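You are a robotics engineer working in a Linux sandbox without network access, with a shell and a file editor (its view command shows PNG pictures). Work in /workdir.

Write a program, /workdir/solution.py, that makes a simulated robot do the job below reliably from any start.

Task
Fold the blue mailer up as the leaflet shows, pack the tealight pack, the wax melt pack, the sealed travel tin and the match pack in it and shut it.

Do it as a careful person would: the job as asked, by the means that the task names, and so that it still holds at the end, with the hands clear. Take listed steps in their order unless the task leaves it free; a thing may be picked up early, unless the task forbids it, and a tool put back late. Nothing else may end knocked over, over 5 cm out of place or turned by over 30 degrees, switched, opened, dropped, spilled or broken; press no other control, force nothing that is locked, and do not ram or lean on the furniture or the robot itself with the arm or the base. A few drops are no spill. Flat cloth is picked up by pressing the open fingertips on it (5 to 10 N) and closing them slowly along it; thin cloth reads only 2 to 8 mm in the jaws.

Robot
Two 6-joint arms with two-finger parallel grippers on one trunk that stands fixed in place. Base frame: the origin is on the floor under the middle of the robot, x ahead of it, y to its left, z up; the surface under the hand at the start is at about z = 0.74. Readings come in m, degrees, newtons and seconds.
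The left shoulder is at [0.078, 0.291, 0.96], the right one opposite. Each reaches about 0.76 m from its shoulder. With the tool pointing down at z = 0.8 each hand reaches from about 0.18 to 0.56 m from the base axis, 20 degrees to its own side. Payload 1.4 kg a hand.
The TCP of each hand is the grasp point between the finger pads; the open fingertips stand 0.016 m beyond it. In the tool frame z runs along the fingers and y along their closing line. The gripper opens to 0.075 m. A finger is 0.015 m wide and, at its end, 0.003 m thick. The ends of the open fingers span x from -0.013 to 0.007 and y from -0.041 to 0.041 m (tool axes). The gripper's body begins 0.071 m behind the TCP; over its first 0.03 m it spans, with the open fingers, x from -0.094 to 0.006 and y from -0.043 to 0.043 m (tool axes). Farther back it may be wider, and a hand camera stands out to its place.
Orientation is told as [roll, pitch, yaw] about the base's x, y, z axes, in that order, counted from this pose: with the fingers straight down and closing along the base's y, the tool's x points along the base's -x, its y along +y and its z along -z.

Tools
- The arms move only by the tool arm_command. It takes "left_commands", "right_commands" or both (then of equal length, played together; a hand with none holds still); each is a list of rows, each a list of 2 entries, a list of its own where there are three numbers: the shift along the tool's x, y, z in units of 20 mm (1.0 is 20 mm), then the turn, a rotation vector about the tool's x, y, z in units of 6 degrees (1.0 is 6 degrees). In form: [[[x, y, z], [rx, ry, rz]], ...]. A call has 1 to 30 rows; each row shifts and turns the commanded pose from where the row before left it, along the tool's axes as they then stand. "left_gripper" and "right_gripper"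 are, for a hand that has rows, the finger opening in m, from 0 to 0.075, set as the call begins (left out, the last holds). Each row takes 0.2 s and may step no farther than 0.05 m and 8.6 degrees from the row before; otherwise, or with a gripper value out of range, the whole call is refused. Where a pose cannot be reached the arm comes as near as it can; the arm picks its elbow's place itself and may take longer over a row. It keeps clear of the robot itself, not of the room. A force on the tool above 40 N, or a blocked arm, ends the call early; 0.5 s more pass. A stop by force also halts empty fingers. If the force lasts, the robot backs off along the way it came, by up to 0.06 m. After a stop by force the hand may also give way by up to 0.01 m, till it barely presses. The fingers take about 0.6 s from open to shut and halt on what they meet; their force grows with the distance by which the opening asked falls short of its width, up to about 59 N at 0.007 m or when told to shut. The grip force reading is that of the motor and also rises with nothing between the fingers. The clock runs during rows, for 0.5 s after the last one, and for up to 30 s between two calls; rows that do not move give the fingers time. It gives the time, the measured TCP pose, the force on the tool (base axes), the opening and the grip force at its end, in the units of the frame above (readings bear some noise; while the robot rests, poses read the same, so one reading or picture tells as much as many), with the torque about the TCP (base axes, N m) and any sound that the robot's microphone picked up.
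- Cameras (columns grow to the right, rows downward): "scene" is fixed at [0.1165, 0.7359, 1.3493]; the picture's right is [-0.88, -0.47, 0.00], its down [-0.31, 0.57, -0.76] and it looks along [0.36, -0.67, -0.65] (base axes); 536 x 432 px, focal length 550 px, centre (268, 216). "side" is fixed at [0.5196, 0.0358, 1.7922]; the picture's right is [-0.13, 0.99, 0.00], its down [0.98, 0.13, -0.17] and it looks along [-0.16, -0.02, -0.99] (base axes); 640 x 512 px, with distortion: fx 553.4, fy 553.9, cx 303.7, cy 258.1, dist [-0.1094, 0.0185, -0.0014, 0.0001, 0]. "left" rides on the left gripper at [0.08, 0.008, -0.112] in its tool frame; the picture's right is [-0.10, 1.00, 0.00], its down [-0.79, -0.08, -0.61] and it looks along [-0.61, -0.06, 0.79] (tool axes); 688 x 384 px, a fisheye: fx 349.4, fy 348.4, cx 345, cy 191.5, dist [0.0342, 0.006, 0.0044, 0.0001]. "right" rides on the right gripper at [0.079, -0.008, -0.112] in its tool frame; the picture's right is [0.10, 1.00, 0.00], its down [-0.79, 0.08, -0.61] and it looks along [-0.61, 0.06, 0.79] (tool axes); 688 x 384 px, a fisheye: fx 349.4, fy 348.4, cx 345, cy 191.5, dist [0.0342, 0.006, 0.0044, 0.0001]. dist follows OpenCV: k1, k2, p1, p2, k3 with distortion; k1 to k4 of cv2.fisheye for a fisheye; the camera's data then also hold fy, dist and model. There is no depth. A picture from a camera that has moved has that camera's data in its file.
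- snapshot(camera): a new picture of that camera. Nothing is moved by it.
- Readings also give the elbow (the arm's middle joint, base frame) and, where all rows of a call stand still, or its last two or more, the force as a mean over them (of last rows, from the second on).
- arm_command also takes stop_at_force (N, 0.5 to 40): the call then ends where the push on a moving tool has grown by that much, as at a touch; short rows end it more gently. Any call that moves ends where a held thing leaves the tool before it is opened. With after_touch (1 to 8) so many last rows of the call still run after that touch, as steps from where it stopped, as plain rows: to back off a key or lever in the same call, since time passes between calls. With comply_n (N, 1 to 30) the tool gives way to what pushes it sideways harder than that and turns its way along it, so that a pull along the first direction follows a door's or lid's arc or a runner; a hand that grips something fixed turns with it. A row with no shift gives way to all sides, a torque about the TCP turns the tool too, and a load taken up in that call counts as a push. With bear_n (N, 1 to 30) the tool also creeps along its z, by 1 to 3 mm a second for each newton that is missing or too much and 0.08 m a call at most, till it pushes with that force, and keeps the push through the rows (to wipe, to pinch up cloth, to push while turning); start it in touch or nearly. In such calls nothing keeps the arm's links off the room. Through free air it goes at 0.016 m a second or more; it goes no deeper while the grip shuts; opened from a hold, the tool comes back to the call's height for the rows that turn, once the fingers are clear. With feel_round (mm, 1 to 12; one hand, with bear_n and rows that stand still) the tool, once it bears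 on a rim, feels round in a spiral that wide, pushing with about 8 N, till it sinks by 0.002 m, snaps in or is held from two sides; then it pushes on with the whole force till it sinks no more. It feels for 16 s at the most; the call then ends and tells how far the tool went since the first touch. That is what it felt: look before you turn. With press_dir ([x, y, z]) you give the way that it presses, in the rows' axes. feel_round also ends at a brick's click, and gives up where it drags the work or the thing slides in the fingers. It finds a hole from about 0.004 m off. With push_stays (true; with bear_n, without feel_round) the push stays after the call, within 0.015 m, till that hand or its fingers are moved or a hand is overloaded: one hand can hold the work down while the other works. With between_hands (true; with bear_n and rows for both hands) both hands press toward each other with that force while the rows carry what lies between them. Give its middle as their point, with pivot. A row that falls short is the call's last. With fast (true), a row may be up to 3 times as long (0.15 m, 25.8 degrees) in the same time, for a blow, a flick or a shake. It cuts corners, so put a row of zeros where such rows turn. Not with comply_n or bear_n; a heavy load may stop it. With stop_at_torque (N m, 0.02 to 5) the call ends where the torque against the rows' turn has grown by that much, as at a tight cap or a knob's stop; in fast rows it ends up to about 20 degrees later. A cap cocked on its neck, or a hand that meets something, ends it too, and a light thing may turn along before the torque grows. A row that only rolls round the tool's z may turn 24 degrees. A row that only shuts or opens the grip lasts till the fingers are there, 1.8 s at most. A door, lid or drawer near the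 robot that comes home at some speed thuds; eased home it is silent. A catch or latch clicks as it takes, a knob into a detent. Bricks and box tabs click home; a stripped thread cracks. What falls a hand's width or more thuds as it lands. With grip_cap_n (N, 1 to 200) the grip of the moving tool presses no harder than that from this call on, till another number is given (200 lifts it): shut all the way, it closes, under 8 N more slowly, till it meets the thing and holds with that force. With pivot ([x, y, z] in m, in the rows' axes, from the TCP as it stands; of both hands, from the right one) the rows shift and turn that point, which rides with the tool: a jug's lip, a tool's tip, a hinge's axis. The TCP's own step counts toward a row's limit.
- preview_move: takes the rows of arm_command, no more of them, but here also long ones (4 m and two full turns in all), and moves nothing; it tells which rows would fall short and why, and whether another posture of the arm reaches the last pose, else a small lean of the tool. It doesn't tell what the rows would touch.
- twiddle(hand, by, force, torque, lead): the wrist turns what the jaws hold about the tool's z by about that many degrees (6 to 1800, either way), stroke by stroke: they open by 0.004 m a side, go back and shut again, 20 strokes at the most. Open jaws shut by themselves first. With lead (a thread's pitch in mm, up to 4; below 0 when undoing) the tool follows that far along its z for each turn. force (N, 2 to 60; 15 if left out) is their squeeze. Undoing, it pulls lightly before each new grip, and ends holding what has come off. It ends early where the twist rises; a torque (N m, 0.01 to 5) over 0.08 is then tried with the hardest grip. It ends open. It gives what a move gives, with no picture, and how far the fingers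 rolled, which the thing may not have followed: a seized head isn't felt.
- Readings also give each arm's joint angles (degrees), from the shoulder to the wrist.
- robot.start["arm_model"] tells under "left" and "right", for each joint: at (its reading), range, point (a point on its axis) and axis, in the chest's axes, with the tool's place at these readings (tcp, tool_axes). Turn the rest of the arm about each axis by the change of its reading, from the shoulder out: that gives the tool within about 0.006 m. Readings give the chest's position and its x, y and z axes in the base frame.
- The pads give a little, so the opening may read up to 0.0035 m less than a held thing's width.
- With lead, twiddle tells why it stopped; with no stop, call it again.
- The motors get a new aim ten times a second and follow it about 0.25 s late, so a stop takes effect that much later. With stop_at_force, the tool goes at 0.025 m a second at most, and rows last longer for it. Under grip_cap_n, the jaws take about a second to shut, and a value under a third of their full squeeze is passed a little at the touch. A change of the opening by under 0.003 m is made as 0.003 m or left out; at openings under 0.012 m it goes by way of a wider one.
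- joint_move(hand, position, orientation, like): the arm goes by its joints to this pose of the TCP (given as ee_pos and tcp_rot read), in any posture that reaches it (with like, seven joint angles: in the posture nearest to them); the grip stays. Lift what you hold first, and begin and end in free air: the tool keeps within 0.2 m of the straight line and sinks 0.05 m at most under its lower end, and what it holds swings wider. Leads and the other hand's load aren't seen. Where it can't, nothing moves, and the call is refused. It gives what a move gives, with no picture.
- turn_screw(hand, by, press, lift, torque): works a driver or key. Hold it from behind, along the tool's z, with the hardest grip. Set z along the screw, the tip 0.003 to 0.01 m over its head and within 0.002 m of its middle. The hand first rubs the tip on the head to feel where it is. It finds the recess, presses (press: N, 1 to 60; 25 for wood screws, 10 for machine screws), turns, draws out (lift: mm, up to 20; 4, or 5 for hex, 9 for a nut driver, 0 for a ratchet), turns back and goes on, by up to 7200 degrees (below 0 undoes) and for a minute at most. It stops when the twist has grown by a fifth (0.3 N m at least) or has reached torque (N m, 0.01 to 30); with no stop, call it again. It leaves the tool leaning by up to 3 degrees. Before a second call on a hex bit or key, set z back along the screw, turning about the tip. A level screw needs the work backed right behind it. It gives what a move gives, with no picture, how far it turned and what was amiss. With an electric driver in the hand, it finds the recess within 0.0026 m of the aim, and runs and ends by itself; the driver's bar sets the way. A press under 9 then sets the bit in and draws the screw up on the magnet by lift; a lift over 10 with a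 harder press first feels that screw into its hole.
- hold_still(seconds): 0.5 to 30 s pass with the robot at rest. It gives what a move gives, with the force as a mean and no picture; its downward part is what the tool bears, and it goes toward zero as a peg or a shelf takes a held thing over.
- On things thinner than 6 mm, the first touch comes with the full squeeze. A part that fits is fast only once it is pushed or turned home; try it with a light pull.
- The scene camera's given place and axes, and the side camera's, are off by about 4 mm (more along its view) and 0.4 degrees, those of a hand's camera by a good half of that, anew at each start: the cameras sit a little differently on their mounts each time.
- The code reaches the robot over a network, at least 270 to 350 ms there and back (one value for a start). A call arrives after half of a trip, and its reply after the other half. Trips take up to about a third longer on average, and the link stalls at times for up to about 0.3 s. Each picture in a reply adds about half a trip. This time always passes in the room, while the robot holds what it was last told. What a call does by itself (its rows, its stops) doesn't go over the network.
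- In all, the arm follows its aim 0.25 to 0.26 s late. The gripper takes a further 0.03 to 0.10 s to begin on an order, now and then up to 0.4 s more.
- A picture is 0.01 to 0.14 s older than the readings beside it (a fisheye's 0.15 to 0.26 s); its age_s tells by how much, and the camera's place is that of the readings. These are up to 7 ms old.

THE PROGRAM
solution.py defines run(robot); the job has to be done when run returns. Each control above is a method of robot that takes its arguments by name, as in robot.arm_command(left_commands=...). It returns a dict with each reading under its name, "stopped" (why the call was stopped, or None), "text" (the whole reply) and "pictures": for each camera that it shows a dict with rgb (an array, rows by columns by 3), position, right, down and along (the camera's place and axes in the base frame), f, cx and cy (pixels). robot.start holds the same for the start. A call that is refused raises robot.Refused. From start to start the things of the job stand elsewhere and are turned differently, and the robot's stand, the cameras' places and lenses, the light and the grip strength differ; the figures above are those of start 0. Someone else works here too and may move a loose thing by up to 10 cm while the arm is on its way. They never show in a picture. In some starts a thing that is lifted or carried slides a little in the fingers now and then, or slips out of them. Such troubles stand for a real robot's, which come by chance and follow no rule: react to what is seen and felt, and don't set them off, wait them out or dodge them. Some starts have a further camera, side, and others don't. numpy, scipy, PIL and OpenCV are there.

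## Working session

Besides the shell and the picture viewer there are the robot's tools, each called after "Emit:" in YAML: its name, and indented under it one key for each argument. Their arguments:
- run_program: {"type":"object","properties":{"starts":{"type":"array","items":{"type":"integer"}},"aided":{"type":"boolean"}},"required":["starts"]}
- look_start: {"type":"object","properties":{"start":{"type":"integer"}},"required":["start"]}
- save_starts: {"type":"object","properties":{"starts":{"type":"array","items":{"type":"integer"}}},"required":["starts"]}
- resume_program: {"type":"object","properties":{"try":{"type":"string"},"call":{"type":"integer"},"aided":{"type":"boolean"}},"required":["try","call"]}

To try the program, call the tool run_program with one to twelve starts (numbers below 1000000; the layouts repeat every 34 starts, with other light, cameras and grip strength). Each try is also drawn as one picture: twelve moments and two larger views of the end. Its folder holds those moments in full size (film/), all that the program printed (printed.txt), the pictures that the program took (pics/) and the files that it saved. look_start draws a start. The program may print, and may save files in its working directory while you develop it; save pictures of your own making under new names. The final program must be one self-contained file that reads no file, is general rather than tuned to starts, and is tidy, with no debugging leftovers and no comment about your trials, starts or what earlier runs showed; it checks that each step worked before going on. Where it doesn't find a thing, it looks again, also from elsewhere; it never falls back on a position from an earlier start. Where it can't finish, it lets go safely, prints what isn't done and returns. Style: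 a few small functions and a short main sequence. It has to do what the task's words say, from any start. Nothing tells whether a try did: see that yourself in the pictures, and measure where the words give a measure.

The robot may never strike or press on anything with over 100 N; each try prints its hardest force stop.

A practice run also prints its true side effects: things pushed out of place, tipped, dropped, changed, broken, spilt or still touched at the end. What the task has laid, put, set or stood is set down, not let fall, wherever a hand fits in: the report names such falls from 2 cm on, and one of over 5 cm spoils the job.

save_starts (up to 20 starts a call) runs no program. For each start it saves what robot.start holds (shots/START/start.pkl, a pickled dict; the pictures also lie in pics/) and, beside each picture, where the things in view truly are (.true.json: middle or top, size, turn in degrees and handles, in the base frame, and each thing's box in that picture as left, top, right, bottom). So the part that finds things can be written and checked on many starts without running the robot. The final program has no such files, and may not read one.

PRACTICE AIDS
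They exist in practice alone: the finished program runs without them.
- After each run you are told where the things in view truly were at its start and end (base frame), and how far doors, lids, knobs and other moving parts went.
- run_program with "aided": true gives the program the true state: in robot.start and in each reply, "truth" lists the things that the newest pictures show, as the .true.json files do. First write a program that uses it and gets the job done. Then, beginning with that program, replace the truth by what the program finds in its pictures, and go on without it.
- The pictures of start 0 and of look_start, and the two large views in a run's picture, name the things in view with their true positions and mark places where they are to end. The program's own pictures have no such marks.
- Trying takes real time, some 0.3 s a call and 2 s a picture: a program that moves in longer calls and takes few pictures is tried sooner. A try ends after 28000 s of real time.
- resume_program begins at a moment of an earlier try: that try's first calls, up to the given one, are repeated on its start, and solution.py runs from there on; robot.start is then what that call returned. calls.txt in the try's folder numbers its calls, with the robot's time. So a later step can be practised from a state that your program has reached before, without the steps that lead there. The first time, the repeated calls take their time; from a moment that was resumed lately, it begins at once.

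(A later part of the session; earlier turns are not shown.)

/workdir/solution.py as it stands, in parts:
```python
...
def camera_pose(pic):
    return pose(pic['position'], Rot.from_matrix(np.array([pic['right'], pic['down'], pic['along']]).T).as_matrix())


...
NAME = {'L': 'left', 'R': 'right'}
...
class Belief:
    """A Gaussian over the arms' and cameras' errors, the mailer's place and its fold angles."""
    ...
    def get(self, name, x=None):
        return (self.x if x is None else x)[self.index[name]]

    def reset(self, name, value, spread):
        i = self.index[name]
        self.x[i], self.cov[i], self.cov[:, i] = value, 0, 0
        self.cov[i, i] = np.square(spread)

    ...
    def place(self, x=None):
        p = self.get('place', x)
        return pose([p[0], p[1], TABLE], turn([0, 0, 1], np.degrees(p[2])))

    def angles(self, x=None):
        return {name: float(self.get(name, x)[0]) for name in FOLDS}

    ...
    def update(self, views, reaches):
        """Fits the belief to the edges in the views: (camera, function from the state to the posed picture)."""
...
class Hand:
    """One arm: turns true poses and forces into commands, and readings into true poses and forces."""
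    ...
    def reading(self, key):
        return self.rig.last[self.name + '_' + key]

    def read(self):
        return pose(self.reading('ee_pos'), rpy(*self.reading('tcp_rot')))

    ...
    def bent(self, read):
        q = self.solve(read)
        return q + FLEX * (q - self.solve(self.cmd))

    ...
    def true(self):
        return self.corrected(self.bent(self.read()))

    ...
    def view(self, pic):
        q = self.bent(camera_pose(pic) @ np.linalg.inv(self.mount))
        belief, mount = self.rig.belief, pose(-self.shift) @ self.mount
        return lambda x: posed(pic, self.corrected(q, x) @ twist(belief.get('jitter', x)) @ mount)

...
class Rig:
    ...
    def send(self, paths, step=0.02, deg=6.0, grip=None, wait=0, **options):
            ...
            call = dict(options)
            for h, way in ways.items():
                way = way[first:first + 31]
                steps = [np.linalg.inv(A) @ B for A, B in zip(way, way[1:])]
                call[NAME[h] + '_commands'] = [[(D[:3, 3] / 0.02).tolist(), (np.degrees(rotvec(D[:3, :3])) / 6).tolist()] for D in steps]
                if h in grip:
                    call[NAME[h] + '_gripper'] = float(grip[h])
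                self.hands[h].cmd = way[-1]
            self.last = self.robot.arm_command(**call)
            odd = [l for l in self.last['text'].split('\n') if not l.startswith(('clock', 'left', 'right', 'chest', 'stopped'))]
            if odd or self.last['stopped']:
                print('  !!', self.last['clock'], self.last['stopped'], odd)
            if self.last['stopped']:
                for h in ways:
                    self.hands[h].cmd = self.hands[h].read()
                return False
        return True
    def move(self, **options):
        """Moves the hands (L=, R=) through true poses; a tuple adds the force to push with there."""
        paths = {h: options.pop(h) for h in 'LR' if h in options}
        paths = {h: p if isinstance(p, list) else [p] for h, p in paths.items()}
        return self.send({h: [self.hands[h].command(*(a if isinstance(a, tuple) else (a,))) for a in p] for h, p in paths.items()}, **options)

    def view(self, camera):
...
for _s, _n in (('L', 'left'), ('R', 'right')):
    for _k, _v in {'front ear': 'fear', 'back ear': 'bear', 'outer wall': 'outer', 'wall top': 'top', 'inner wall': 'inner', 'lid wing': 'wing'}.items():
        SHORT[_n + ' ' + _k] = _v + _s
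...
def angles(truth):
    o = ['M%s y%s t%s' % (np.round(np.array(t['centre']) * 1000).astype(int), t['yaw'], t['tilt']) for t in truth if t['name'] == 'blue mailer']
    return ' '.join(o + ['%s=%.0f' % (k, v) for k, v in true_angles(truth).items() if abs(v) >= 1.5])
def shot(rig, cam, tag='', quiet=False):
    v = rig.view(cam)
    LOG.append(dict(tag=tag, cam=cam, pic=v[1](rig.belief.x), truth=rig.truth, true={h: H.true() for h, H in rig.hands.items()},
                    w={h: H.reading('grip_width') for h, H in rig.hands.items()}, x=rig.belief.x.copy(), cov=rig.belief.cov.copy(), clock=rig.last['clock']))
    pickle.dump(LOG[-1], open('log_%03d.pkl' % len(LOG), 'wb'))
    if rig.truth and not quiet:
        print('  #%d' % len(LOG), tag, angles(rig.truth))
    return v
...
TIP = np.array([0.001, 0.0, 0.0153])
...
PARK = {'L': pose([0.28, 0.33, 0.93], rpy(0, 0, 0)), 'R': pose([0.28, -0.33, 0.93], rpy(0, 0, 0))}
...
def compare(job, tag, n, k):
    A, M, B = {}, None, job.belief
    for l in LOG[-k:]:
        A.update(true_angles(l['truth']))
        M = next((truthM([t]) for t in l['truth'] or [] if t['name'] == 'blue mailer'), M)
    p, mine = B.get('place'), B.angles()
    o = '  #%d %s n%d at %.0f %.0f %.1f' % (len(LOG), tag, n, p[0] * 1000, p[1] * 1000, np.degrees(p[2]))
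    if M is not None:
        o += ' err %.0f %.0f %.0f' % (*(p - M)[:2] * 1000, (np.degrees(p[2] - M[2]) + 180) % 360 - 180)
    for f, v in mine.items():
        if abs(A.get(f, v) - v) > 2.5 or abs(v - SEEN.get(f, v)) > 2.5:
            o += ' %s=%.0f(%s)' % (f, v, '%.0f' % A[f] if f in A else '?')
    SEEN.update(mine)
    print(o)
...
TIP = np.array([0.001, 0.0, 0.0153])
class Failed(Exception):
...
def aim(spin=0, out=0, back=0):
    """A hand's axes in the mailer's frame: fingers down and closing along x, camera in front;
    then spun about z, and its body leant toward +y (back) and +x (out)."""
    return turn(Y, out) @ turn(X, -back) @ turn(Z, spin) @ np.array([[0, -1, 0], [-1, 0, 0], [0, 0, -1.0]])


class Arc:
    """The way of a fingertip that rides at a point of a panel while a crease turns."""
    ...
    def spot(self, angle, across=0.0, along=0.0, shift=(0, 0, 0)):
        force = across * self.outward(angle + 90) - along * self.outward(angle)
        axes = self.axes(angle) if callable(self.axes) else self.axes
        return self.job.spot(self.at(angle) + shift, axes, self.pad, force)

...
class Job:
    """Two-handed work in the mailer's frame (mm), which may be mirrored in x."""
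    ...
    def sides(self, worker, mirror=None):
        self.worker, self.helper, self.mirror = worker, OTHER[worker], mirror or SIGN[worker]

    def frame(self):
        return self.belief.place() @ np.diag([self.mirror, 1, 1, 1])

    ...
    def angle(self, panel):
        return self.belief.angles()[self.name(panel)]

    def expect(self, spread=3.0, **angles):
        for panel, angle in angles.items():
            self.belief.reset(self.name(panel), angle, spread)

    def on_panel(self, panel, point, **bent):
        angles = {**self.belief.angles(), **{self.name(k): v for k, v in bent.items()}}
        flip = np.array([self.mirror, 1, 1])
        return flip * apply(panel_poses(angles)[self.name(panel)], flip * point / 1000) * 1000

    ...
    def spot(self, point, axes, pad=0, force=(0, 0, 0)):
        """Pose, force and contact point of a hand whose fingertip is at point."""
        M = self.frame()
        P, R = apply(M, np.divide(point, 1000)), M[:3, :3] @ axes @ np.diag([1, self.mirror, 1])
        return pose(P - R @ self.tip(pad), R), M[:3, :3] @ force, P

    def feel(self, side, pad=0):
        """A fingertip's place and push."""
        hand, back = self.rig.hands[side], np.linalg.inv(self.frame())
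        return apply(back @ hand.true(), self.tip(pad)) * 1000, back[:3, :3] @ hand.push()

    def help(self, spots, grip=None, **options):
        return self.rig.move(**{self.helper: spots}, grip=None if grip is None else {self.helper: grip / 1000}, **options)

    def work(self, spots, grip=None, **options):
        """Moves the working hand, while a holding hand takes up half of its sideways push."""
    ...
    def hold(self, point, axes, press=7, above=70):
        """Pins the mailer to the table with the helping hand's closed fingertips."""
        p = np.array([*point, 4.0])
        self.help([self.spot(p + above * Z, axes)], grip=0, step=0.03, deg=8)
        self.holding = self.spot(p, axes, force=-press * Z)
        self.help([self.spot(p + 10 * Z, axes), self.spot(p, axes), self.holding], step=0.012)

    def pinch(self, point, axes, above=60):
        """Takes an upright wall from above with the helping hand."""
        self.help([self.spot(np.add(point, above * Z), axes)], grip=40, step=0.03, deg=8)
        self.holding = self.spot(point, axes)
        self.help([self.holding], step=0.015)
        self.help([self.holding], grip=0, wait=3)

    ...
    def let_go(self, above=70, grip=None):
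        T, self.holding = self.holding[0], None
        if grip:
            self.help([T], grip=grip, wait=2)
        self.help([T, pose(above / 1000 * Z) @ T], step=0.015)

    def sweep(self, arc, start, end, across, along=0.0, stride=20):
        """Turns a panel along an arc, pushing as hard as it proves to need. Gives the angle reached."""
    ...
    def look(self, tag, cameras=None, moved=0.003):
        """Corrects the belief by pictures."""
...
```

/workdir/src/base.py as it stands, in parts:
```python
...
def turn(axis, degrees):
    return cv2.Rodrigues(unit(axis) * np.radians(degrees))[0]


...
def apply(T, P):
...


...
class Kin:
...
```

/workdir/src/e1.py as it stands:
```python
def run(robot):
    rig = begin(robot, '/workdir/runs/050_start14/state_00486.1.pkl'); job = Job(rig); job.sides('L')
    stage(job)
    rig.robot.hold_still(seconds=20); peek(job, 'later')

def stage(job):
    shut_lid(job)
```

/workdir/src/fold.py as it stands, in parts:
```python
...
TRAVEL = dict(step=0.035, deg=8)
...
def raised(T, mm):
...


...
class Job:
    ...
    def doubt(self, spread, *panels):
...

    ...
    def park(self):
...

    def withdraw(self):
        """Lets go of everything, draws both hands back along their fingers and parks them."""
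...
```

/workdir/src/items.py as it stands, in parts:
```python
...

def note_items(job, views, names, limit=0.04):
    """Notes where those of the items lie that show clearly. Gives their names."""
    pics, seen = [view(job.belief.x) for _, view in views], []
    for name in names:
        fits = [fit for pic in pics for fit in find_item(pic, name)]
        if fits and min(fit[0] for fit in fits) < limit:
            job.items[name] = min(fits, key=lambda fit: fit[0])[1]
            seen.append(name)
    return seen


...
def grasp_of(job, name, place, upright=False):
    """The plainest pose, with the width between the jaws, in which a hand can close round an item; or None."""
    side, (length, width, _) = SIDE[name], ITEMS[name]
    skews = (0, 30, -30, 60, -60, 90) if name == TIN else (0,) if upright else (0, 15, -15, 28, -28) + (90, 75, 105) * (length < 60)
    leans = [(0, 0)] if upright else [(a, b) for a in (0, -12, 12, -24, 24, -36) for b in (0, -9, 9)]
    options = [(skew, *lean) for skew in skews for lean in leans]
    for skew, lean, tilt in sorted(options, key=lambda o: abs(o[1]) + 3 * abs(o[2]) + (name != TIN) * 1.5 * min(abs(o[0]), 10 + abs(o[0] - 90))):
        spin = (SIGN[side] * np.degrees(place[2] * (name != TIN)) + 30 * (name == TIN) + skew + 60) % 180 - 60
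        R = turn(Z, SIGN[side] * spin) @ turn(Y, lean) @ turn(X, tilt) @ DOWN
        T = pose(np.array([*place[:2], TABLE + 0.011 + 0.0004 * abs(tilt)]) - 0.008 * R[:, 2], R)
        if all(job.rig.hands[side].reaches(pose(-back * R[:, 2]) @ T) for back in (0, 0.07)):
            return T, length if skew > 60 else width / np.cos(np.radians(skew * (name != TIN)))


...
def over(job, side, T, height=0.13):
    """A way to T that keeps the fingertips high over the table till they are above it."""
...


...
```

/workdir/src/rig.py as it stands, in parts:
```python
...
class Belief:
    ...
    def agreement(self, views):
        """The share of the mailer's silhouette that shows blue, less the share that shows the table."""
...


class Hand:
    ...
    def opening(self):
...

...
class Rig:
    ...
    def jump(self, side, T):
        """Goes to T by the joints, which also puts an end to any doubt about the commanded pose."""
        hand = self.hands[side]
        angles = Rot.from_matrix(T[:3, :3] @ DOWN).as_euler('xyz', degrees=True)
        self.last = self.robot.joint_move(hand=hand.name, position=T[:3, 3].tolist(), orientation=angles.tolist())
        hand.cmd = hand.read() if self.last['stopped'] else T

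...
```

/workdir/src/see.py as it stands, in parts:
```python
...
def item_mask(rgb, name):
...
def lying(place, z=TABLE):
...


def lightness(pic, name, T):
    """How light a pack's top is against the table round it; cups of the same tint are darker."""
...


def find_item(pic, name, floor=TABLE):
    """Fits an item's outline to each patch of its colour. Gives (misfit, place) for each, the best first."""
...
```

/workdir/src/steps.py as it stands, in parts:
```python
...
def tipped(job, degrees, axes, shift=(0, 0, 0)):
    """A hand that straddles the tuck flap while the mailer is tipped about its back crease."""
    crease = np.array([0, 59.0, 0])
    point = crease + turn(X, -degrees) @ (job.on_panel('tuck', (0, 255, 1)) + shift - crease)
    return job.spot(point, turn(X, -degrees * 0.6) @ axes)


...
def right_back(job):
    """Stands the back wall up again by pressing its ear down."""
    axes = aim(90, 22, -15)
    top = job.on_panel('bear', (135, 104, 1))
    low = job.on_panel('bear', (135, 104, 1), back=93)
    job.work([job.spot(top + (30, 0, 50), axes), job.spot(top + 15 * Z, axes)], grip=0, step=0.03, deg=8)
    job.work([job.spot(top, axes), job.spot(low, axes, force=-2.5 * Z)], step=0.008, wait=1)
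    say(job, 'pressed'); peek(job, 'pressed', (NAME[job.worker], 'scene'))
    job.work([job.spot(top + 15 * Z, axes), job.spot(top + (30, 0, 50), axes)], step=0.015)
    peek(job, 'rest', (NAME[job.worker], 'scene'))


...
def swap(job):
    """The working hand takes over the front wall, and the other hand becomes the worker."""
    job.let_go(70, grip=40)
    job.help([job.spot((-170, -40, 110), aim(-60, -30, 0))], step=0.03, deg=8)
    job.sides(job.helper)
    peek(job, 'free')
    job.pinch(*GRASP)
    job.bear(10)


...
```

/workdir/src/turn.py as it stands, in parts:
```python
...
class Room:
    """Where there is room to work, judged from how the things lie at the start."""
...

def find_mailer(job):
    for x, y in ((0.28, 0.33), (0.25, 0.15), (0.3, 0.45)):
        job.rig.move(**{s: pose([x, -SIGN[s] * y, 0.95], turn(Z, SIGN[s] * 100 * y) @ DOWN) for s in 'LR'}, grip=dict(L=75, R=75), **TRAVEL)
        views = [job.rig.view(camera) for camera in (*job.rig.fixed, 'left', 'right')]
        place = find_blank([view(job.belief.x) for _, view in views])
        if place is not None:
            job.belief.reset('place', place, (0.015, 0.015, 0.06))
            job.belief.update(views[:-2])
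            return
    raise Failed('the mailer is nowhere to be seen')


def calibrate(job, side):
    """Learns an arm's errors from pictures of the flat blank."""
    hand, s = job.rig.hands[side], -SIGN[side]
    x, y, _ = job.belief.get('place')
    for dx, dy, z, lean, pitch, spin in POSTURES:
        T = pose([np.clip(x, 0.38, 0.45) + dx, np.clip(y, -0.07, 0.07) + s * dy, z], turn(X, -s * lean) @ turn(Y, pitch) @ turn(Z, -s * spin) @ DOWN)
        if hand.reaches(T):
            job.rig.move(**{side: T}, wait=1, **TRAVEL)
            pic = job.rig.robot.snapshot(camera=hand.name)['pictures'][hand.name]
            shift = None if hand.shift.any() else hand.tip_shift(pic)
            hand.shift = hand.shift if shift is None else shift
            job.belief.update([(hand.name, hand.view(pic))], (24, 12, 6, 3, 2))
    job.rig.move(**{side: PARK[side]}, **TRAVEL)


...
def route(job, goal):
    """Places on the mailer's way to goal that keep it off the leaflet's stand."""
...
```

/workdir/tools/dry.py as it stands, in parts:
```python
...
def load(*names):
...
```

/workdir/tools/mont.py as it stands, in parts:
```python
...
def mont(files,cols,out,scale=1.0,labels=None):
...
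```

```bash
cd /workdir && sed -i 's/for a in (0, -12, 12, -24, 24, -36) for b/for a in (0, -12, 12, -24, 24, -36, -45) for b/' src/items.py && cat > src/walls.py <<'E'
from turn import *


def crack_lid(job, push):
    """Lifts the flat lid by a finger's friction on the tuck flap's edge, till its crease keeps a slight bend."""
    arc = Arc(job, 'lid', (0, 283, 1), aim(-90, 0, 14), panel='tuck', pad=14, tuck=6)
    edge = np.array([0, 283.0, 0])
    job.work([job.spot(edge + (0, 12, 50), arc.axes, arc.pad)], grip=28, **TRAVEL)
    job.hold((0, 100), aim(-90, -5, -12))
    job.work([job.spot(edge + out * Y, arc.axes, arc.pad, (0, -inward, -down)) for out, inward, down in ((10, 0, 0), (9, 0, 4), (0, 1, 4), (0, push, 3))], step=0.008)
    job.work([arc.spot(a, min(a / 20, 1) * 1.2, push) for a in (6, 12, 18, 24, 30)], step=0.008, wait=1)
    job.work([arc.spot(18, 1, push - 1), arc.spot(8, 0, push / 2), arc.spot(6), arc.spot(6, shift=(0, 25, 10))], step=0.008)
    job.let_go(30)
    job.expect(5, lid=7, tuck=2)
    job.look()


def lid_gapes(job):
    return job.on_panel('tuck', (0, 283, 0))[2] > 10


def push_back_wall(job):
    """Slides the closed fingers in under the lid and pushes the back wall over."""
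    job.hold((0, -10), aim(-90, -5, -38), above=30)
    rod, bend = aim(-90, 0, 45), job.angle('lid')
    job.work([job.spot((0, y, z), rod) for y, z in ((313, 28), (293, 3), (273, 3), (265, 33))], grip=0, step=0.015)
    way = [(10, 'tuck', 271, 10), (30, 'tuck', 271, 15), (50, 'tuck', 268, 18), (62, 'lid', 215, 15), (72, 'lid', 160, 9), (80, 'back', 106, 0)]
    job.work([Arc(job, 'back', (0, y, -2), aim(-90, 0, 50), panel, lid=bend + give, tuck=3).spot(a, 120 / (y - 59)) for a, panel, y, give in way], step=0.015)
    arc = Arc(job, 'back', (0, 106, -2), lambda a: aim(-90, 0, np.interp(a, (100, 150), (50, 35))))
    job.sweep(arc, 80, 135, 3)
    job.sweep(arc, 135, 150, 7)
    job.work([arc.spot(a, max(0, (a - 100) / 10)) for a in (135, 120, 100, 85)] + [job.spot((0, 200, 70), rod)], step=0.015)
    job.let_go(30)
    job.help([job.spot((30, -190, 70), aim(-90, 0, -40))], **TRAVEL)
    job.expect(25, back=80)
    job.expect(8, lid=-5, bearL=-12, bearR=-12)
    job.look(0.006)


def raise_back(job):
    job.sides(*(('L', 1) if np.cos(job.room.sideways[2]) > 0 else ('R', -1)))
    for push in (7, 9, 6, 11):
        if not lid_gapes(job):
            crack_lid(job, push)
    if not lid_gapes(job):
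        raise Failed('the lid does not lift')
    push_back_wall(job)
    if job.angle('back') < 60:
        raise Failed('the back wall does not stand')


def tipped(job, degrees, above=0):
    """A hand that straddles the tuck flap while the mailer is tipped about its back crease."""
    crease = np.array([0, 59.0, 0])
    point = crease + turn(X, -degrees) @ (job.on_panel('tuck', (0, 255, 1)) + above * Z - crease)
    return job.spot(point, turn(X, -degrees * 0.6) @ aim(-90, -40, 0))


def slip_under_front(job, rod):
    """Tips the mailer backward by its lid, lays the closed fingers under the front wall and lowers it onto them."""
    job.help([job.spot((0, 170, 260), aim(-90, -40, 10)), tipped(job, 0, 60)], grip=45, **TRAVEL)
    job.help([tipped(job, a) for a in (0, 10, 20, 30, 38)], step=0.015)
    job.work([job.spot((68, y, z), rod) for y, z in ((-149, 43), (-129, 3), (-104, 3))], grip=0, deg=8)
    job.help([tipped(job, a) for a in (30, 20, 10, 4)] + [tipped(job, 4, 60)], step=0.015)
    job.help([job.spot((-40, 40, 265), aim(-90, -35, 0)), job.spot((-50, 0, 200), aim(-105, -25, -5))], grip=0, **TRAVEL)
    job.expect(8, front=15)
    job.doubt(8, 'back', 'lid')


def raise_front(job):
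    job.sides(job.helper, job.mirror)
    rod = aim(-90, 0, -45)
    slip_under_front(job, rod)
    job.hold((-20, 22), aim(-105, -12, -6), 18, above=90)
    arc = Arc(job, 'front', (68, -105, -2), lambda a: aim(-90, np.interp(a, (20, 80), (0, 16)), np.interp(a, (100, 150), (-45, -42))))
    job.sweep(arc, 10, 130, 5, stride=30)
    job.sweep(arc, 130, 147, 6, 2)
    job.work([arc.spot(a, max(0, (a - 100) / 10)) for a in (135, 120, 100, 85)] + [job.spot((60, -170, 70), rod)], step=0.015)
    job.let_go(90)
    job.expect(25, front=80)
    job.expect(8, fearL=-8, fearR=-8)
    job.look()
    if job.angle('front') < 60:
        raise Failed('the front wall does not stand')


def carry(job, goal):
    """Drags the pinched mailer to a new place."""
    T, _, P = job.holding
    way = route(job, goal)
    moves = [lying(place) @ np.linalg.inv(job.belief.place()) for place in way]
    job.holding = moves[-1] @ T, np.zeros(3), apply(moves[-1], P)
    job.help([raised(move @ T, 8) for move in moves] + [job.holding], step=0.015)
    job.belief.reset('place', way[-1], (0.006, 0.006, 0.05))


def face_robot(job):
    """Turns the mailer so that its front wall is toward the robot."""
    job.rig.move(**{job.worker: PARK[job.worker]}, **TRAVEL)
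    job.pinch((-10, -58, 25), aim(-90, -8, 0))
    carry(job, job.room.facing)
    job.let_go(60, grip=40)
    job.expect(8, front=82)
    job.look()
E
cat > src/main.py <<'E'
from walls import *

STEPS = survey, lay_out, raise_back, raise_front, face_robot


def run(robot):
    job = Job(Rig(robot))
    for k, step in enumerate(STEPS):
        try:
            step(job)
        except (Failed, robot.Refused) as why:
            job.withdraw()
            print('Stopped: %s. Not done: %s.' % (why, ', '.join(s.__name__.replace('_', ' ') for s in STEPS[k:])))
            return
    job.park()
E
cat > src/dev.py <<'E'
from main import *
import pickle, time, sys, traceback, glob
np.set_printoptions(precision=4, suppress=True, linewidth=200)
SHORT = {'front wall': 'front', 'back wall': 'back', 'lid': 'lid', 'tuck flap': 'tuck'}
for _s, _n in (('L', 'left'), ('R', 'right')):
    for _k, _v in {'front ear': 'fear', 'back ear': 'bear', 'outer wall': 'outer', 'wall top': 'top', 'inner wall': 'inner', 'lid wing': 'wing'}.items():
        SHORT[_n + ' ' + _k] = _v + _s
class DEV:
    n = 0; calls = 0; truth = {}; fresh = {}; seen = {}; job = None; file = None; matched = 0; stop = None; resume = None; start = None
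def caller():
    f, o = sys._getframe(1), []
    while f:
        n = f.f_code.co_name
        if n not in ('work', 'help', 'move', 'send', 'play', 'run', 'dev_run', 'go', '<listcomp>', '<lambda>', 'view', 'arm_command', 'snapshot', 'look', 'joint_move') and not n.startswith('dev_'):
            o.append(n)
        f = f.f_back
        if len(o) == 2 or f is None or f.f_code.co_name == 'dev_run': break
    return '/'.join(o[::-1])
def log(*a):
    print('%6.1f c%d' % (DEV.job.rig.last['clock'] if DEV.job else 0, DEV.calls), *a, file=DEV.file, flush=True)
class Spy:
    def __init__(s, robot): s.robot, s.start, s.Refused = robot, robot.start, robot.Refused
    def odd(s, r):
        DEV.calls += 1
        odd = [l for l in r['text'].split('\n') if not l.startswith(('clock', 'left_', 'right_', 'chest', 'stopped'))]
        if odd or r['stopped']: log('!!', caller(), r['stopped'] or '', *odd)
        return r
    def arm_command(s, **k): return s.odd(s.robot.arm_command(**k))
    def joint_move(s, **k): log('joint_move'); return s.odd(s.robot.joint_move(**k))
    def hold_still(s, **k): return s.odd(s.robot.hold_still(**k))
    def snapshot(s, camera):
        r = s.robot.snapshot(camera=camera); DEV.n += 1; DEV.calls += 1
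        now = {t['name']: t for t in r.get('truth') or []}; DEV.truth.update(now); DEV.fresh.update(now)
        pic, rig = r['pictures'][camera], DEV.job.rig
        hand = next((h for h in rig.hands.values() if h.name == camera), None)
        p = hand.view(pic)(rig.belief.x) if hand else pic
        pickle.dump(dict(tag=caller(), cam=camera, pic=dict(p, rgb=cv2.imencode('.png', pic['rgb'][..., ::-1], [cv2.IMWRITE_PNG_COMPRESSION, 1])[1]), raw={k: v for k, v in pic.items() if k != 'rgb'},
                         q=hand and hand.bent(camera_pose(pic) @ np.linalg.inv(hand.mount)), truth=r.get('truth'), true={h: H.true() for h, H in rig.hands.items()},
                         w={h: H.reading('grip_width') for h, H in rig.hands.items()}, x=rig.belief.x.copy(), cov=rig.belief.cov.copy(), clock=rig.last['clock']), open('log_%03d.pkl' % DEV.n, 'wb'))
        return r
def true_angles(T): return {SHORT[k[12:]]: t['now'] for k, t in T.items() if k[12:] in SHORT and 'now' in t}
def versus(job, everything=False):
    B, T = job.belief, DEV.fresh; DEV.fresh = {}; A, p = true_angles(T), B.get('place')
    o = 'at %.0f %.0f %.0f' % (p[0] * 1000, p[1] * 1000, np.degrees(p[2]))
    if 'blue mailer' in T:
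        m = T['blue mailer']; o += ' err %.0f %.0f %.0f' % (*(p[:2] - m['centre'][:2]) * 1000, (np.degrees(p[2]) - m['yaw'] + 180) % 360 - 180) + (' TILT%s' % m['tilt'] if m['tilt'] > 1 else '')
    for f, v in B.angles().items():
        t = A.get(f, v)
        if abs(t - v) > 4 or abs(t - DEV.seen.get(f, 0)) > 2.5 or (everything and abs(t) > 2):
            o += ' %s=%.0f(%s)' % (f, v, '%.0f' % t if f in A else '?'); DEV.seen[f] = t
    return o
def wrap(owner, name, after):
    plain = owner[name] if isinstance(owner, dict) else getattr(owner, name)
    def dev_hook(*a, **k):
        t = time.process_time(); r = plain(*a, **k); after(r, time.process_time() - t, *a, **k); return r
    if isinstance(owner, dict): owner[name] = dev_hook
    else: setattr(owner, name, dev_hook)
def dev_update(r, t, B, views, *a):
    DEV.matched = r
    if caller().split('/')[-1] in ('calibrate', 'find_mailer'): log('#%d' % DEV.n, caller(), 'n%d ag%.2f' % (r, B.agreement(views)), versus(DEV.job))
def dev_look(r, t, job, *a, **k): log('#%d LOOK' % DEV.n, caller(), 'n%d ag%.2f' % (DEV.matched, job.belief.agreement(r)), versus(job), '%.1fs' % t)
def dev_move(r, t, rig, **k):
    job, o = DEV.job, ''
    for h in 'LR':
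        if h in k:
            p, F = job.feel(h); g = k[h][-1] if isinstance(k[h], list) else k[h]; g = g[0] if isinstance(g, tuple) else g
            e = np.linalg.inv(job.frame())[:3, :3] @ (apply(rig.hands[h].true(), TIP) - apply(g, TIP)) * 1000
            o += ' | %s %.0f %.0f %.0f e %.0f %.0f %.0f F %.1f %.1f %.1f w%.1f' % (h, *p, *e, *F, rig.hands[h].opening())
    log(' ', caller(), o)
def dev_note(r, t, job, views, names, *a):
    o = ''
    for n in names:
        T = DEV.fresh.get(n); p = job.items.get(n)
        o += ' | %s ' % n[:6] + ('%.0f %.0f %.0f' % (p[0] * 1000, p[1] * 1000, np.degrees(p[2])) if n in r else 'unseen')
        if T: o += ' err %.0f %.0f %.0f' % (*(p[:2] - T['centre'][:2]) * 1000, (np.degrees(p[2]) - T['yaw'] + 90) % 180 - 90) if n in r else ' (in view at %s)' % T['centre']
    DEV.fresh = {}; log('#%d ITEM' % DEV.n, caller(), o)
def dev_felt(r, t, arc, near): log('    felt %s %.0f>%.1f T%.1f' % (arc.crease, near, *r))
wrap(Belief, 'update', dev_update); wrap(Job, 'look', dev_look); wrap(Rig, 'move', dev_move); wrap(globals(), 'note_items', dev_note); wrap(Arc, 'felt', dev_felt)
def peek(job, tag='', cams=('scene', 'left', 'right')):
    for c in cams: job.rig.view(c)
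    o = versus(job, True); log('#%d PEEK' % DEV.n, tag, o); return o
def save_state(job, k):
    rig = job.rig
    pickle.dump(dict(k=k, clock=rig.last['clock'], calls=DEV.calls, x=rig.belief.x, cov=rig.belief.cov, fixed=rig.fixed, job={a: b for a, b in job.__dict__.items() if a not in ('rig', 'belief', 'room')}, room=job.room and job.room.__dict__,
                     ee=rig.last['left_ee_pos'] + rig.last['right_ee_pos'] if isinstance(rig.last['left_ee_pos'], list) else list(rig.last['left_ee_pos']) + list(rig.last['right_ee_pos']),
                     H={h: (H.cmd, H.mount, H.shift, H.kin.__dict__) for h, H in rig.hands.items()}), open('state_%s_c%d.pkl' % (k, DEV.calls), 'wb'))
def load_state(robot):
    ee = np.r_[robot.start['left_ee_pos'], robot.start['right_ee_pos']]
    S = min((pickle.load(open(f, 'rb')) for f in glob.glob('/workdir/runs/%s*/state_*_c*.pkl' % (DEV.resume or ''))), key=lambda S: abs(S['clock'] - robot.start['clock']) * 0.002 + abs(ee - S['ee']).sum())
    rig = Rig.__new__(Rig); rig.robot, rig.last, rig.belief, rig.fixed, rig.clicks, rig.hands = robot, robot.start, Belief(), S['fixed'], 0, {}
    rig.belief.x, rig.belief.cov = S['x'], S['cov']
    for h, (cmd, mount, shift, kin) in S['H'].items():
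        H = rig.hands[h] = Hand.__new__(Hand); H.rig, H.name, H.cmd, H.mount, H.shift = rig, NAME[h], cmd, mount, shift
        H.kin = Kin.__new__(Kin); H.kin.__dict__.update(kin)
    job = Job(rig); job.__dict__.update(S['job']); job.room = Room.__new__(Room); job.room.__dict__.update(S['room']); DEV.calls = S['calls']
    print('resumed before', S['k'], 'clock', S['clock'], robot.start['clock'], 'ee off %.4f' % abs(ee - S['ee']).max())
    return job, [s.__name__ for s in STEPS].index(S['k'])
def dev_run(robot):
    DEV.file = open('log.txt', 'w'); robot = Spy(robot)
    job, first = load_state(robot) if robot.start['clock'] > 1 else (Job(Rig(robot)), 0)
    DEV.job = job
    for step in STEPS[first:]:
        if step.__name__ != 'survey': save_state(job, step.__name__)
        log('=====', step.__name__)
        try:
            step(job)
        except (Failed, robot.Refused) as why:
            log('FAILED', why); print('FAILED in', step.__name__, 'at', job.rig.last['clock'], why); print(peek(job, 'failed')); return
        except Exception:
            print(traceback.format_exc()[-900:]); log(traceback.format_exc()); return
        if step.__name__ == DEV.stop: break
    if step is not STEPS[-1]: save_state(job, STEPS[STEPS.index(step) + 1].__name__)
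    else: save_state(job, 'end')
    print('END', job.rig.last['clock'], peek(job, 'end'))
    if step is STEPS[-1]: job.park()
run = dev_run
E
cat > tools/mk.sh <<'E'
#!/bin/bash
# usage: mk.sh [dev ['python lines']]  -> concatenates the sources into solution.py
cd /workdir; : > solution.py
for f in base blank see rig fold items turn walls sides pack lid main $1; do [ -f src/$f.py ] && { grep -v '^from [a-z0-9_]* import \*' src/$f.py >> solution.py; echo >> solution.py; }; done
[ -n "$2" ] && echo "$2" >> solution.py
python3 - <<'P'
import re
s=re.sub(r'\n{4,}','\n\n\n',open('solution.py').read()).rstrip()+'\n'
open('solution.py','w').write(s); compile(s,'solution.py','exec')
P
E
mkdir -p old/exp && mv src/steps.py src/lid.py src/e1.py old/exp/ && tools/mk.sh dev && cat > tools/logs.py <<'E'
import sys,glob,pickle; sys.path.insert(0,'/workdir/src'); sys.path.insert(0,'/workdir/tools')
from base import *
from mont import mont
def folder(run): return sorted(glob.glob('/workdir/runs/%s*'%('' if run=='-' else '%03d_'%int(run))))[-1]
def entry(run,i):
    L=pickle.load(open(folder(run)+'/log_%03d.pkl'%i,'rb'))
    if L['pic']['rgb'].ndim<3: L['pic']['rgb']=cv2.imdecode(L['pic']['rgb'],1)[...,::-1].copy()
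    return L
if __name__=='__main__':
    # logs.py cols scale RUN:i,j RUN:k-l ...
    a=sys.argv; ims=[];lab=[]
    for spec in a[3:]:
        run,idx=spec.split(':')
        for part in idx.split(','):
            r=[int(v) for v in part.split('-')]
            for i in range(r[0],r[-1]+1):
                L=entry(run,i); ims.append(L['pic']['rgb'][...,::-1]); lab.append(f"{run}:{i} {L['tag'].split('/')[-1]}")
    mont(ims,int(a[1]),'/workdir/view/a.png',float(a[2]),lab)
E
echo ok
```

```text
ok
```

Emit:
run_program:
  starts: [3,16]
  aided: true

```text
start 3: the program ran to its end; ended at 75 s after 57 calls; force stops 0; side effects: none; picture: runs/052_start3/film.png
truly, at the start (base frame, m): blue mailer middle [0.454, -0.006, 0.741], turned -91.0 degrees; tealight pack middle [0.342, 0.173, 0.749], turned 23.0 degrees; blue mailer inside top [0.458, -0.006, 0.743], turned -91.0 degrees; wax melt pack middle [0.633, 0.259, 0.749], turned -49.0 degrees; sealed travel tin middle [0.413, -0.314, 0.75], turned -1.0 degrees; match pack middle [0.582, -0.28, 0.748], turned 88.0 degrees; blue mailer left front ear middle [0.369, 0.111, 0.741], turned to -0.0 degrees (shut 90.0, open 0.0); blue mailer front wall middle [0.367, -0.005, 0.741], turned to 0.0 degrees (shut 90.0, open 0.0); blue mailer left outer wall middle [0.456, 0.117, 0.741], turned to -0.0 degrees (shut 90.0, open 0.0); blue mailer left wall top middle [0.457, 0.149, 0.741], turned to 0.0 degrees (shut 90.0, open 0.0); blue mailer left inner wall middle [0.457, 0.181, 0.741], turned to 0.0 degrees (shut 90.0, open 0.0); blue mailer left back ear middle [0.543, 0.109, 0.741], turned to 0.0 degrees (shut 90.0, open 0.0); blue mailer right front ear middle [0.366, -0.121, 0.741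], turned to -0.0 degrees (shut 90.0, open 0.0); blue votive cup middle [0.44, -0.56, 0.766], turned -90.0 degrees; blue mailer back wall middle [0.543, -0.007, 0.741], turned to -0.0 degrees (shut 90.0, open 0.0); blue mailer right outer wall middle [0.453, -0.128, 0.741], turned to -0.0 degrees (shut 90.0, open 0.0)
truly, at the end (base frame, m): blue mailer middle [0.454, -0.006, 0.741], turned -91.0 degrees; tealight pack middle [0.342, 0.173, 0.749], turned 23.0 degrees; blue mailer inside top [0.458, -0.006, 0.743], turned -91.0 degrees; wax melt pack middle [0.633, 0.259, 0.749], turned -49.0 degrees; sealed travel tin middle [0.413, -0.314, 0.75], turned -1.0 degrees; match pack middle [0.582, -0.28, 0.748], turned 88.0 degrees; blue mailer left inner wall middle [0.457, 0.181, 0.741], turned to 0.0 degrees (shut 90.0, open 0.0); blue mailer right inner wall middle [0.452, -0.193, 0.741], turned to 0.0 degrees (shut 90.0, open 0.0); blue mailer left front ear middle [0.369, 0.111, 0.741], turned to -0.0 degrees (shut 90.0, open 0.0); blue mailer right front ear middle [0.366, -0.121, 0.741], turned to -0.0 degrees (shut 90.0, open 0.0); blue mailer left wall top middle [0.457, 0.149, 0.741], turned to 0.0 degrees (shut 90.0, open 0.0); blue mailer right wall top middle [0.452, -0.161, 0.741], turned to 0.0 degrees (shut 90.0, open 0.0); blue mailer left outer wall middle [0.456, 0.117, 0.741], turned to -0.0 degrees (shut 90.0, open 0.0); blue mailer right outer wall middle [0.453, -0.128, 0.741], turned to -0.0 degrees (shut 90.0, open 0.0); blue mailer right back ear middle [0.539, -0.123, 0.741], turned to 0.0 degrees (shut 90.0, open 0.0); blue mailer left back ear middle [0.543, 0.109, 0.741], turned to 0.0 degrees (shut 90.0, open 0.0)
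truly, parts that move: blue mailer left front ear turns from 90 (shut) to 0 (open) degrees: -0 at the start, -0 to -0 on the way, -0 at the end; blue mailer front wall turns from 90 (shut) to 0 (open) degrees: 0 at the start, 0 to 0 on the way, 0 at the end; blue mailer left outer wall turns from 90 (shut) to 0 (open) degrees: -0 at the start, -0 to -0 on the way, -0 at the end; blue mailer left wall top turns from 90 (shut) to 0 (open) degrees: 0 at the start, 0 to 0 on the way, 0 at the end; blue mailer left inner wall turns from 90 (shut) to 0 (open) degrees: 0 at the start, 0 to 0 on the way, 0 at the end; blue mailer left back ear turns from 90 (shut) to 0 (open) degrees: 0 at the start, 0 to 0 on the way, 0 at the end; blue mailer right front ear turns from 90 (shut) to 0 (open) degrees: -0 at the start, -0 to -0 on the way, -0 at the end; blue mailer back wall turns from 90 (shut) to 0 (open) degrees: -0 at the start, -0 to -0 on the way, -0 at the end
FAILED in lay_out at 73.2 the tealight pack does not come into view under the hand
at 452 -5 269 err -2 1 0

start 16: the program ran to its end; ended at 52 s after 35 calls; force stops 0; side effects: none; picture: runs/052_start16/film.png
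truly, at the start (base frame, m): blue mailer middle [0.335, 0.03, 0.741], turned -164.0 degrees; tealight pack middle [0.5, 0.22, 0.749], turned 154.0 degrees; blue mailer inside top [0.336, 0.026, 0.743], turned -164.0 degrees; wax melt pack middle [0.303, 0.316, 0.749], turned 153.0 degrees; sealed travel tin middle [0.207, -0.175, 0.75], turned 63.0 degrees; match pack middle [0.45, -0.28, 0.748], turned -137.0 degrees; blue mailer back wall middle [0.359, -0.055, 0.741], turned to -0.0 degrees (shut 90.0, open 0.0); blue mailer right lid wing middle [0.284, -0.167, 0.741], turned to 0.0 degrees (shut 90.0, open 0.0); blue mailer right back ear middle [0.247, -0.085, 0.741], turned to 0.0 degrees (shut 90.0, open 0.0); blue mailer left front ear middle [0.422, 0.146, 0.741], turned to -0.0 degrees (shut 90.0, open 0.0); blue mailer lid middle [0.383, -0.138, 0.741], turned to -0.0 degrees (shut 90.0, open 0.0); blue mailer front wall middle [0.31, 0.114, 0.741], turned to 0.0 degrees (shut 90.0, open 0.0); blue mailer right outer wall middle [0.217, -0.004, 0.741], turned to -0.0 degrees (shut 90.0, open 0.0); blue mailer left outer wall middle [0.452, 0.064, 0.741], turned to -0.0 degrees (shut 90.0, open 0.0); blue mailer tuck flap middle [0.406, -0.217, 0.741], turned to -0.0 degrees (shut 90.0, open 0.0); blue mailer right wall top middle [0.186, -0.013, 0.741], turned to 0.0 degrees (shut 90.0, open 0.0)
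truly, at the end (base frame, m): blue mailer middle [0.335, 0.03, 0.741], turned -164.0 degrees; tealight pack middle [0.5, 0.22, 0.749], turned 154.0 degrees; blue mailer inside top [0.336, 0.026, 0.743], turned -164.0 degrees; wax melt pack middle [0.303, 0.316, 0.749], turned 153.0 degrees; sealed travel tin middle [0.207, -0.175, 0.75], turned 63.0 degrees; match pack middle [0.45, -0.28, 0.748], turned -137.0 degrees; blue mailer tuck flap middle [0.406, -0.217, 0.741], turned to -0.0 degrees (shut 90.0, open 0.0); blue mailer right lid wing middle [0.284, -0.167, 0.741], turned to 0.0 degrees (shut 90.0, open 0.0); blue mailer lid middle [0.383, -0.138, 0.741], turned to -0.0 degrees (shut 90.0, open 0.0); blue mailer left front ear middle [0.422, 0.146, 0.741], turned to -0.0 degrees (shut 90.0, open 0.0); blue mailer front wall middle [0.31, 0.114, 0.741], turned to 0.0 degrees (shut 90.0, open 0.0); blue mailer right back ear middle [0.247, -0.085, 0.741], turned to 0.0 degrees (shut 90.0, open 0.0); blue votive cup middle [0.29, -0.51, 0.766], turned -90.0 degrees; blue mailer back wall middle [0.359, -0.055, 0.741], turned to -0.0 degrees (shut 90.0, open 0.0); blue mailer left lid wing middle [0.483, -0.11, 0.741], turned to 0.0 degrees (shut 90.0, open 0.0); white votive cup middle [0.39, -0.51, 0.766], turned -90.0 degrees
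truly, parts that move: blue mailer back wall turns from 90 (shut) to 0 (open) degrees: -0 at the start, -0 to -0 on the way, -0 at the end; blue mailer right lid wing turns from 90 (shut) to 0 (open) degrees: 0 at the start, 0 to 0 on the way, 0 at the end; blue mailer right back ear turns from 90 (shut) to 0 (open) degrees: 0 at the start, 0 to 0 on the way, 0 at the end; blue mailer left front ear turns from 90 (shut) to 0 (open) degrees: -0 at the start, -0 to -0 on the way, -0 at the end; blue mailer lid turns from 90 (shut) to 0 (open) degrees: -0 at the start, -0 to -0 on the way, -0 at the end; blue mailer front wall turns from 90 (shut) to 0 (open) degrees: 0 at the start, 0 to 0 on the way, 0 at the end; blue mailer right outer wall turns from 90 (shut) to 0 (open) degrees: -0 at the start, -0 to -0 on the way, -0 at the end; blue mailer left outer wall turns from 90 (shut) to 0 (open) degrees: -0 at the start, -0 to -0 on the way, -0 at the end
FAILED in survey at 49.9 a hand could not get to its place
at 331 30 196 err -4 -0 0
```

```bash
cd /workdir; cut -c1-200 runs/052_start3/log.txt | grep -v '^ *[0-9.]* c[0-9]*   survey/calibrate' | head -50; grep -v '^ *[0-9.]* c[0-9]*   survey/calibrate' runs/052_start16/log.txt | cut -c1-260
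```

```text
   0.0 c0 ===== survey
   0.0 c1 !! find_mailer/odd  left joints allow a turn about the tool's z of: [80.0, -160.0] right joints allow a turn about the tool's z of: [160.0, -80.0]
   2.1 c1   survey/find_mailer  | L 279 329 195 e -1 -2 -0 F 0.2 0.2 -0.3 w75.0 | R 279 -332 197 e 0 -2 2 F 0.1 -0.2 -1.4 w75.0
   2.1 c5 #4 survey/find_mailer n689 ag0.97 at 454 -6 269 err -0 0 0
   2.1 c6 !! calibrate/odd  left joints allow a turn about the tool's z of: [150.0, -90.0]
   7.7 c7 #5 survey/calibrate n320 ag0.99 at 450 -5 269 err -4 1 0
   7.7 c8 !! calibrate/odd  left joints allow a turn about the tool's z of: [180.0, -60.0]
  10.6 c9 #6 survey/calibrate n140 ag0.99 at 452 -9 269 err -2 -3 0
  10.6 c10 !! calibrate/odd  left joints allow a turn about the tool's z of: [120.0, -120.0]
  13.4 c11 #7 survey/calibrate n267 ag0.99 at 452 -7 269 err -2 -1 0
  13.4 c12 !! calibrate/odd  left joints allow a turn about the tool's z of: [100.0, -140.0]
  16.6 c13 #8 survey/calibrate n202 ag0.99 at 452 -7 269 err -2 -1 0
  16.6 c14 !! calibrate/odd  left joints allow a turn about the tool's z of: [100.0, -130.0]
  19.0 c15 #9 survey/calibrate n221 ag0.99 at 452 -8 269 err -2 -2 0
  19.0 c16 !! calibrate/odd  left joints allow a turn about the tool's z of: [120.0, -130.0]
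  22.5 c17 !! calibrate/odd  right joints allow a turn about the tool's z of: [90.0, -150.0]
  25.6 c18 #10 survey/calibrate n299 ag0.99 at 453 -7 269 err -1 -1 0
  25.6 c19 !! calibrate/odd  right joints allow a turn about the tool's z of: [60.0, -170.0]
  28.3 c20 #11 survey/calibrate n177 ag0.98 at 451 -6 269 err -3 -0 0
  28.3 c21 !! calibrate/odd  right joints allow a turn about the tool's z of: [130.0, -110.0]
  31.1 c22 #12 survey/calibrate n233 ag0.99 at 452 -5 269 err -2 1 0
  31.1 c23 !! calibrate/odd  right joints allow a turn about the tool's z of: [140.0, -90.0]
  34.4 c24 #13 survey/calibrate n217 ag0.99 at 451 -5 269 err -3 1 0
  34.4 c25 !! calibrate/odd  right joints allow a turn about the tool's z of: [140.0, -100.0]
  36.8 c26 #14 survey/calibrate n263 ag0.99 at 452 -5 269 err -2 1 0
  36.8 c27 !! calibrate/odd  right joints allow a turn about the tool's z of: [130.0, -110.0]
  40.4 c28 !! seek_items/odd  left joints allow a turn about the tool's z of: [130.0, -110.0] right joints allow a turn about the tool's z of: [0.0, 0.0]
  41.8 c28   survey/seek_items  | L -277 -130 225 e -4 -0 -1 F 0.3 -0.2 0.7 w75.0 | R 270 -125 225 e 3 -3 -0 F -0.2 0.0 1.3 w75.0
  41.8 c29 #15 ITEM survey/seek_items  | tealig 336 177 23 err -6 4 -0 | wax me 626 263 133 err -7 4 2
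  41.8 c30 #16 ITEM survey/seek_items  | sealed 408 -315 27 err -5 -1 28 | match  575 -281 89 err -7 -1 1
  41.8 c30 ===== lay_out
  41.8 c31 !! come_over/odd  left joints allow a turn about the tool's z of: [170.0, -70.0]
  45.2 c31   pick/come_over  | L -179 -119 77 e 0 -0 4 F 0.3 0.2 -2.3 w75.0
  45.2 c32 #17 ITEM pick/come_over  | tealig unseen (in view at [0.342, 0.173, 0.749])
  45.2 c33 !! seek_items/odd  left joints allow a turn about the tool's z of: [130.0, -110.0]
  47.8 c33   come_over/seek_items  | L -271 -129 228 e 2 0 3 F -0.2 -0.2 -1.8 w75.0
  47.8 c34 #18 ITEM come_over/seek_items  | tealig 336 178 23 err -6 5 0
  47.8 c35 !! come_over/odd  left joints allow a turn about the tool's z of: [170.0, -70.0]
  50.6 c35   pick/come_over  | L -180 -118 75 e 0 1 1 F -0.1 0.0 -0.9 w75.0
  50.6 c36 #19 ITEM pick/come_over  | tealig unseen (in view at [0.342, 0.173, 0.749])
  50.6 c37 !! seek_items/odd  left joints allow a turn about the tool's z of: [130.0, -110.0]
  52.9 c37   come_over/seek_items  | L -271 -128 224 e 3 1 -1 F -0.2 -0.0 0.3 w75.0
  52.9 c38 #20 ITEM come_over/seek_items  | tealig 337 177 23 err -5 4 0
  52.9 c39 !! come_over/odd  left joints allow a turn about the tool's z of: [170.0, -70.0]
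  55.7 c39   pick/come_over  | L -181 -117 76 e -0 2 2 F 0.2 0.1 -1.5 w75.0
  55.7 c40 #21 ITEM pick/come_over  | tealig unseen (in view at [0.342, 0.173, 0.749])
  55.7 c41 !! seek_items/odd  left joints allow a turn about the tool's z of: [130.0, -110.0]
  58.0 c41   come_over/seek_items  | L -273 -129 226 e 0 0 1 F -0.1 -0.4 -0.5 w75.0
  58.0 c42 #22 ITEM come_over/seek_items  | tealig 335 177 23 err -7 4 -0
  58.0 c43 !! come_over/odd  left joints allow a turn about the tool's z of: [170.0, -70.0]
   0.0 c0 ===== survey
   0.0 c1 !! find_mailer/odd  left joints allow a turn about the tool's z of: [80.0, -160.0] right joints allow a turn about the tool's z of: [160.0, -80.0]
   2.1 c1   survey/find_mailer  | L 276 330 195 e -3 -1 0 F 0.3 0.1 -0.3 w75.0 | R 279 -331 196 e -1 -1 1 F 0.0 -0.0 -0.7 w75.0
   2.1 c5 #4 survey/find_mailer n729 ag0.97 at 332 27 196 err -3 -3 0
   2.1 c6 !! calibrate/odd  left joints allow a turn about the tool's z of: [150.0, -90.0]
   7.7 c7 #5 survey/calibrate n230 ag0.99 at 332 27 196 err -3 -3 0
   7.7 c8 !! calibrate/odd  left joints allow a turn about the tool's z of: [180.0, -60.0]
  10.7 c9 #6 survey/calibrate n132 ag0.99 at 330 26 196 err -5 -4 0
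  10.7 c10 !! calibrate/odd  left joints allow a turn about the tool's z of: [110.0, -130.0]
  13.9 c11 #7 survey/calibrate n209 ag1.00 at 330 27 196 err -5 -3 0
  13.9 c12 !! calibrate/odd  left joints allow a turn about the tool's z of: [100.0, -140.0]
  17.2 c13 #8 survey/calibrate n189 ag0.99 at 329 27 196 err -6 -3 0
  17.2 c14 !! calibrate/odd  left joints allow a turn about the tool's z of: [70.0, -170.0]
  20.2 c15 #9 survey/calibrate n219 ag0.99 at 329 28 196 err -6 -2 0
  20.2 c16 !! calibrate/odd  left joints allow a turn about the tool's z of: [100.0, -140.0]
  23.4 c17 #10 survey/calibrate n201 ag0.99 at 329 28 196 err -6 -2 0
  23.4 c18 !! calibrate/odd  left joints allow a turn about the tool's z of: [120.0, -130.0]
  26.5 c19 !! calibrate/odd  right joints allow a turn about the tool's z of: [80.0, -160.0]
  29.7 c20 #11 survey/calibrate n221 ag0.99 at 330 29 196 err -5 -1 0
  29.7 c21 !! calibrate/odd  right joints allow a turn about the tool's z of: [60.0, -180.0]
  32.7 c22 #12 survey/calibrate n118 ag0.99 at 331 28 196 err -4 -2 0
  32.7 c23 !! calibrate/odd  right joints allow a turn about the tool's z of: [120.0, -120.0]
  35.6 c24 #13 survey/calibrate n165 ag0.99 at 331 29 196 err -4 -1 0
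  35.6 c25 !! calibrate/odd  right joints allow a turn about the tool's z of: [130.0, -100.0]
  39.0 c26 #14 survey/calibrate n148 ag0.99 at 331 30 196 err -4 -0 0
  39.0 c27 !! calibrate/odd  right joints allow a turn about the tool's z of: [160.0, -80.0]
  41.9 c28 #15 survey/calibrate n184 ag0.99 at 331 30 196 err -4 -0 0
  41.9 c29 !! calibrate/odd  right joints allow a turn about the tool's z of: [130.0, -110.0]
  45.1 c30 #16 survey/calibrate n196 ag0.99 at 331 30 196 err -4 -0 0
  45.1 c31 !! calibrate/odd  right joints allow a turn about the tool's z of: [130.0, -120.0]
  48.4 c32 !! seek_items/odd  right hand out of reach, approached as far as the arm can: row 3 (row 3: joint 4 at its end (1 is at the shoulder); short by 0.007 m and 1.0 degrees) left joints allow a turn about the tool's z of: [0.0, 0.0] right joints allow a 
  49.9 c32 FAILED a hand could not get to its place
  49.9 c35 #19 PEEK failed at 331 30 196 err -4 -0 0
```

```bash
cd /workdir && sed -i "s/if not l.startswith(('clock', 'left_', 'right_', 'chest', 'stopped'))\]/if not l.startswith(('clock', 'left_', 'right_', 'chest', 'stopped')) and 'joints allow' not in l]/; s/'joint_move') and not/'joint_move', 'odd') and not/" src/dev.py && cat > /tmp/v.py <<'E'
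import sys; sys.path.insert(0,'/workdir/tools')
from logs import *
import logs
from see import *
logs.folder=lambda r:'/workdir/runs/052_start3'
ims=[]
for i in (15,17):
    pic=entry(52,i)['pic']; m=item_mask(pic['rgb'],'tealight pack'); im=pic['rgb'][...,::-1].copy()
    cv2.drawContours(im,cv2.findContours(m,cv2.RETR_LIST,1)[0],-1,(255,255,0),1); ims.append(im); f=find_item(pic,'tealight pack'); print(f)
    print(lightness(pic,'tealight pack',lying([0.338,0.176,0.4])))
mont(ims,2,'/workdir/view/a.png')
E
python3 /tmp/v.py
```

```text
[(np.float64(0.009079283292760185), array([0.33626043, 0.1765409 , 0.39787219]))]
1.1166666666666667
[]
0.7993235625704622
```

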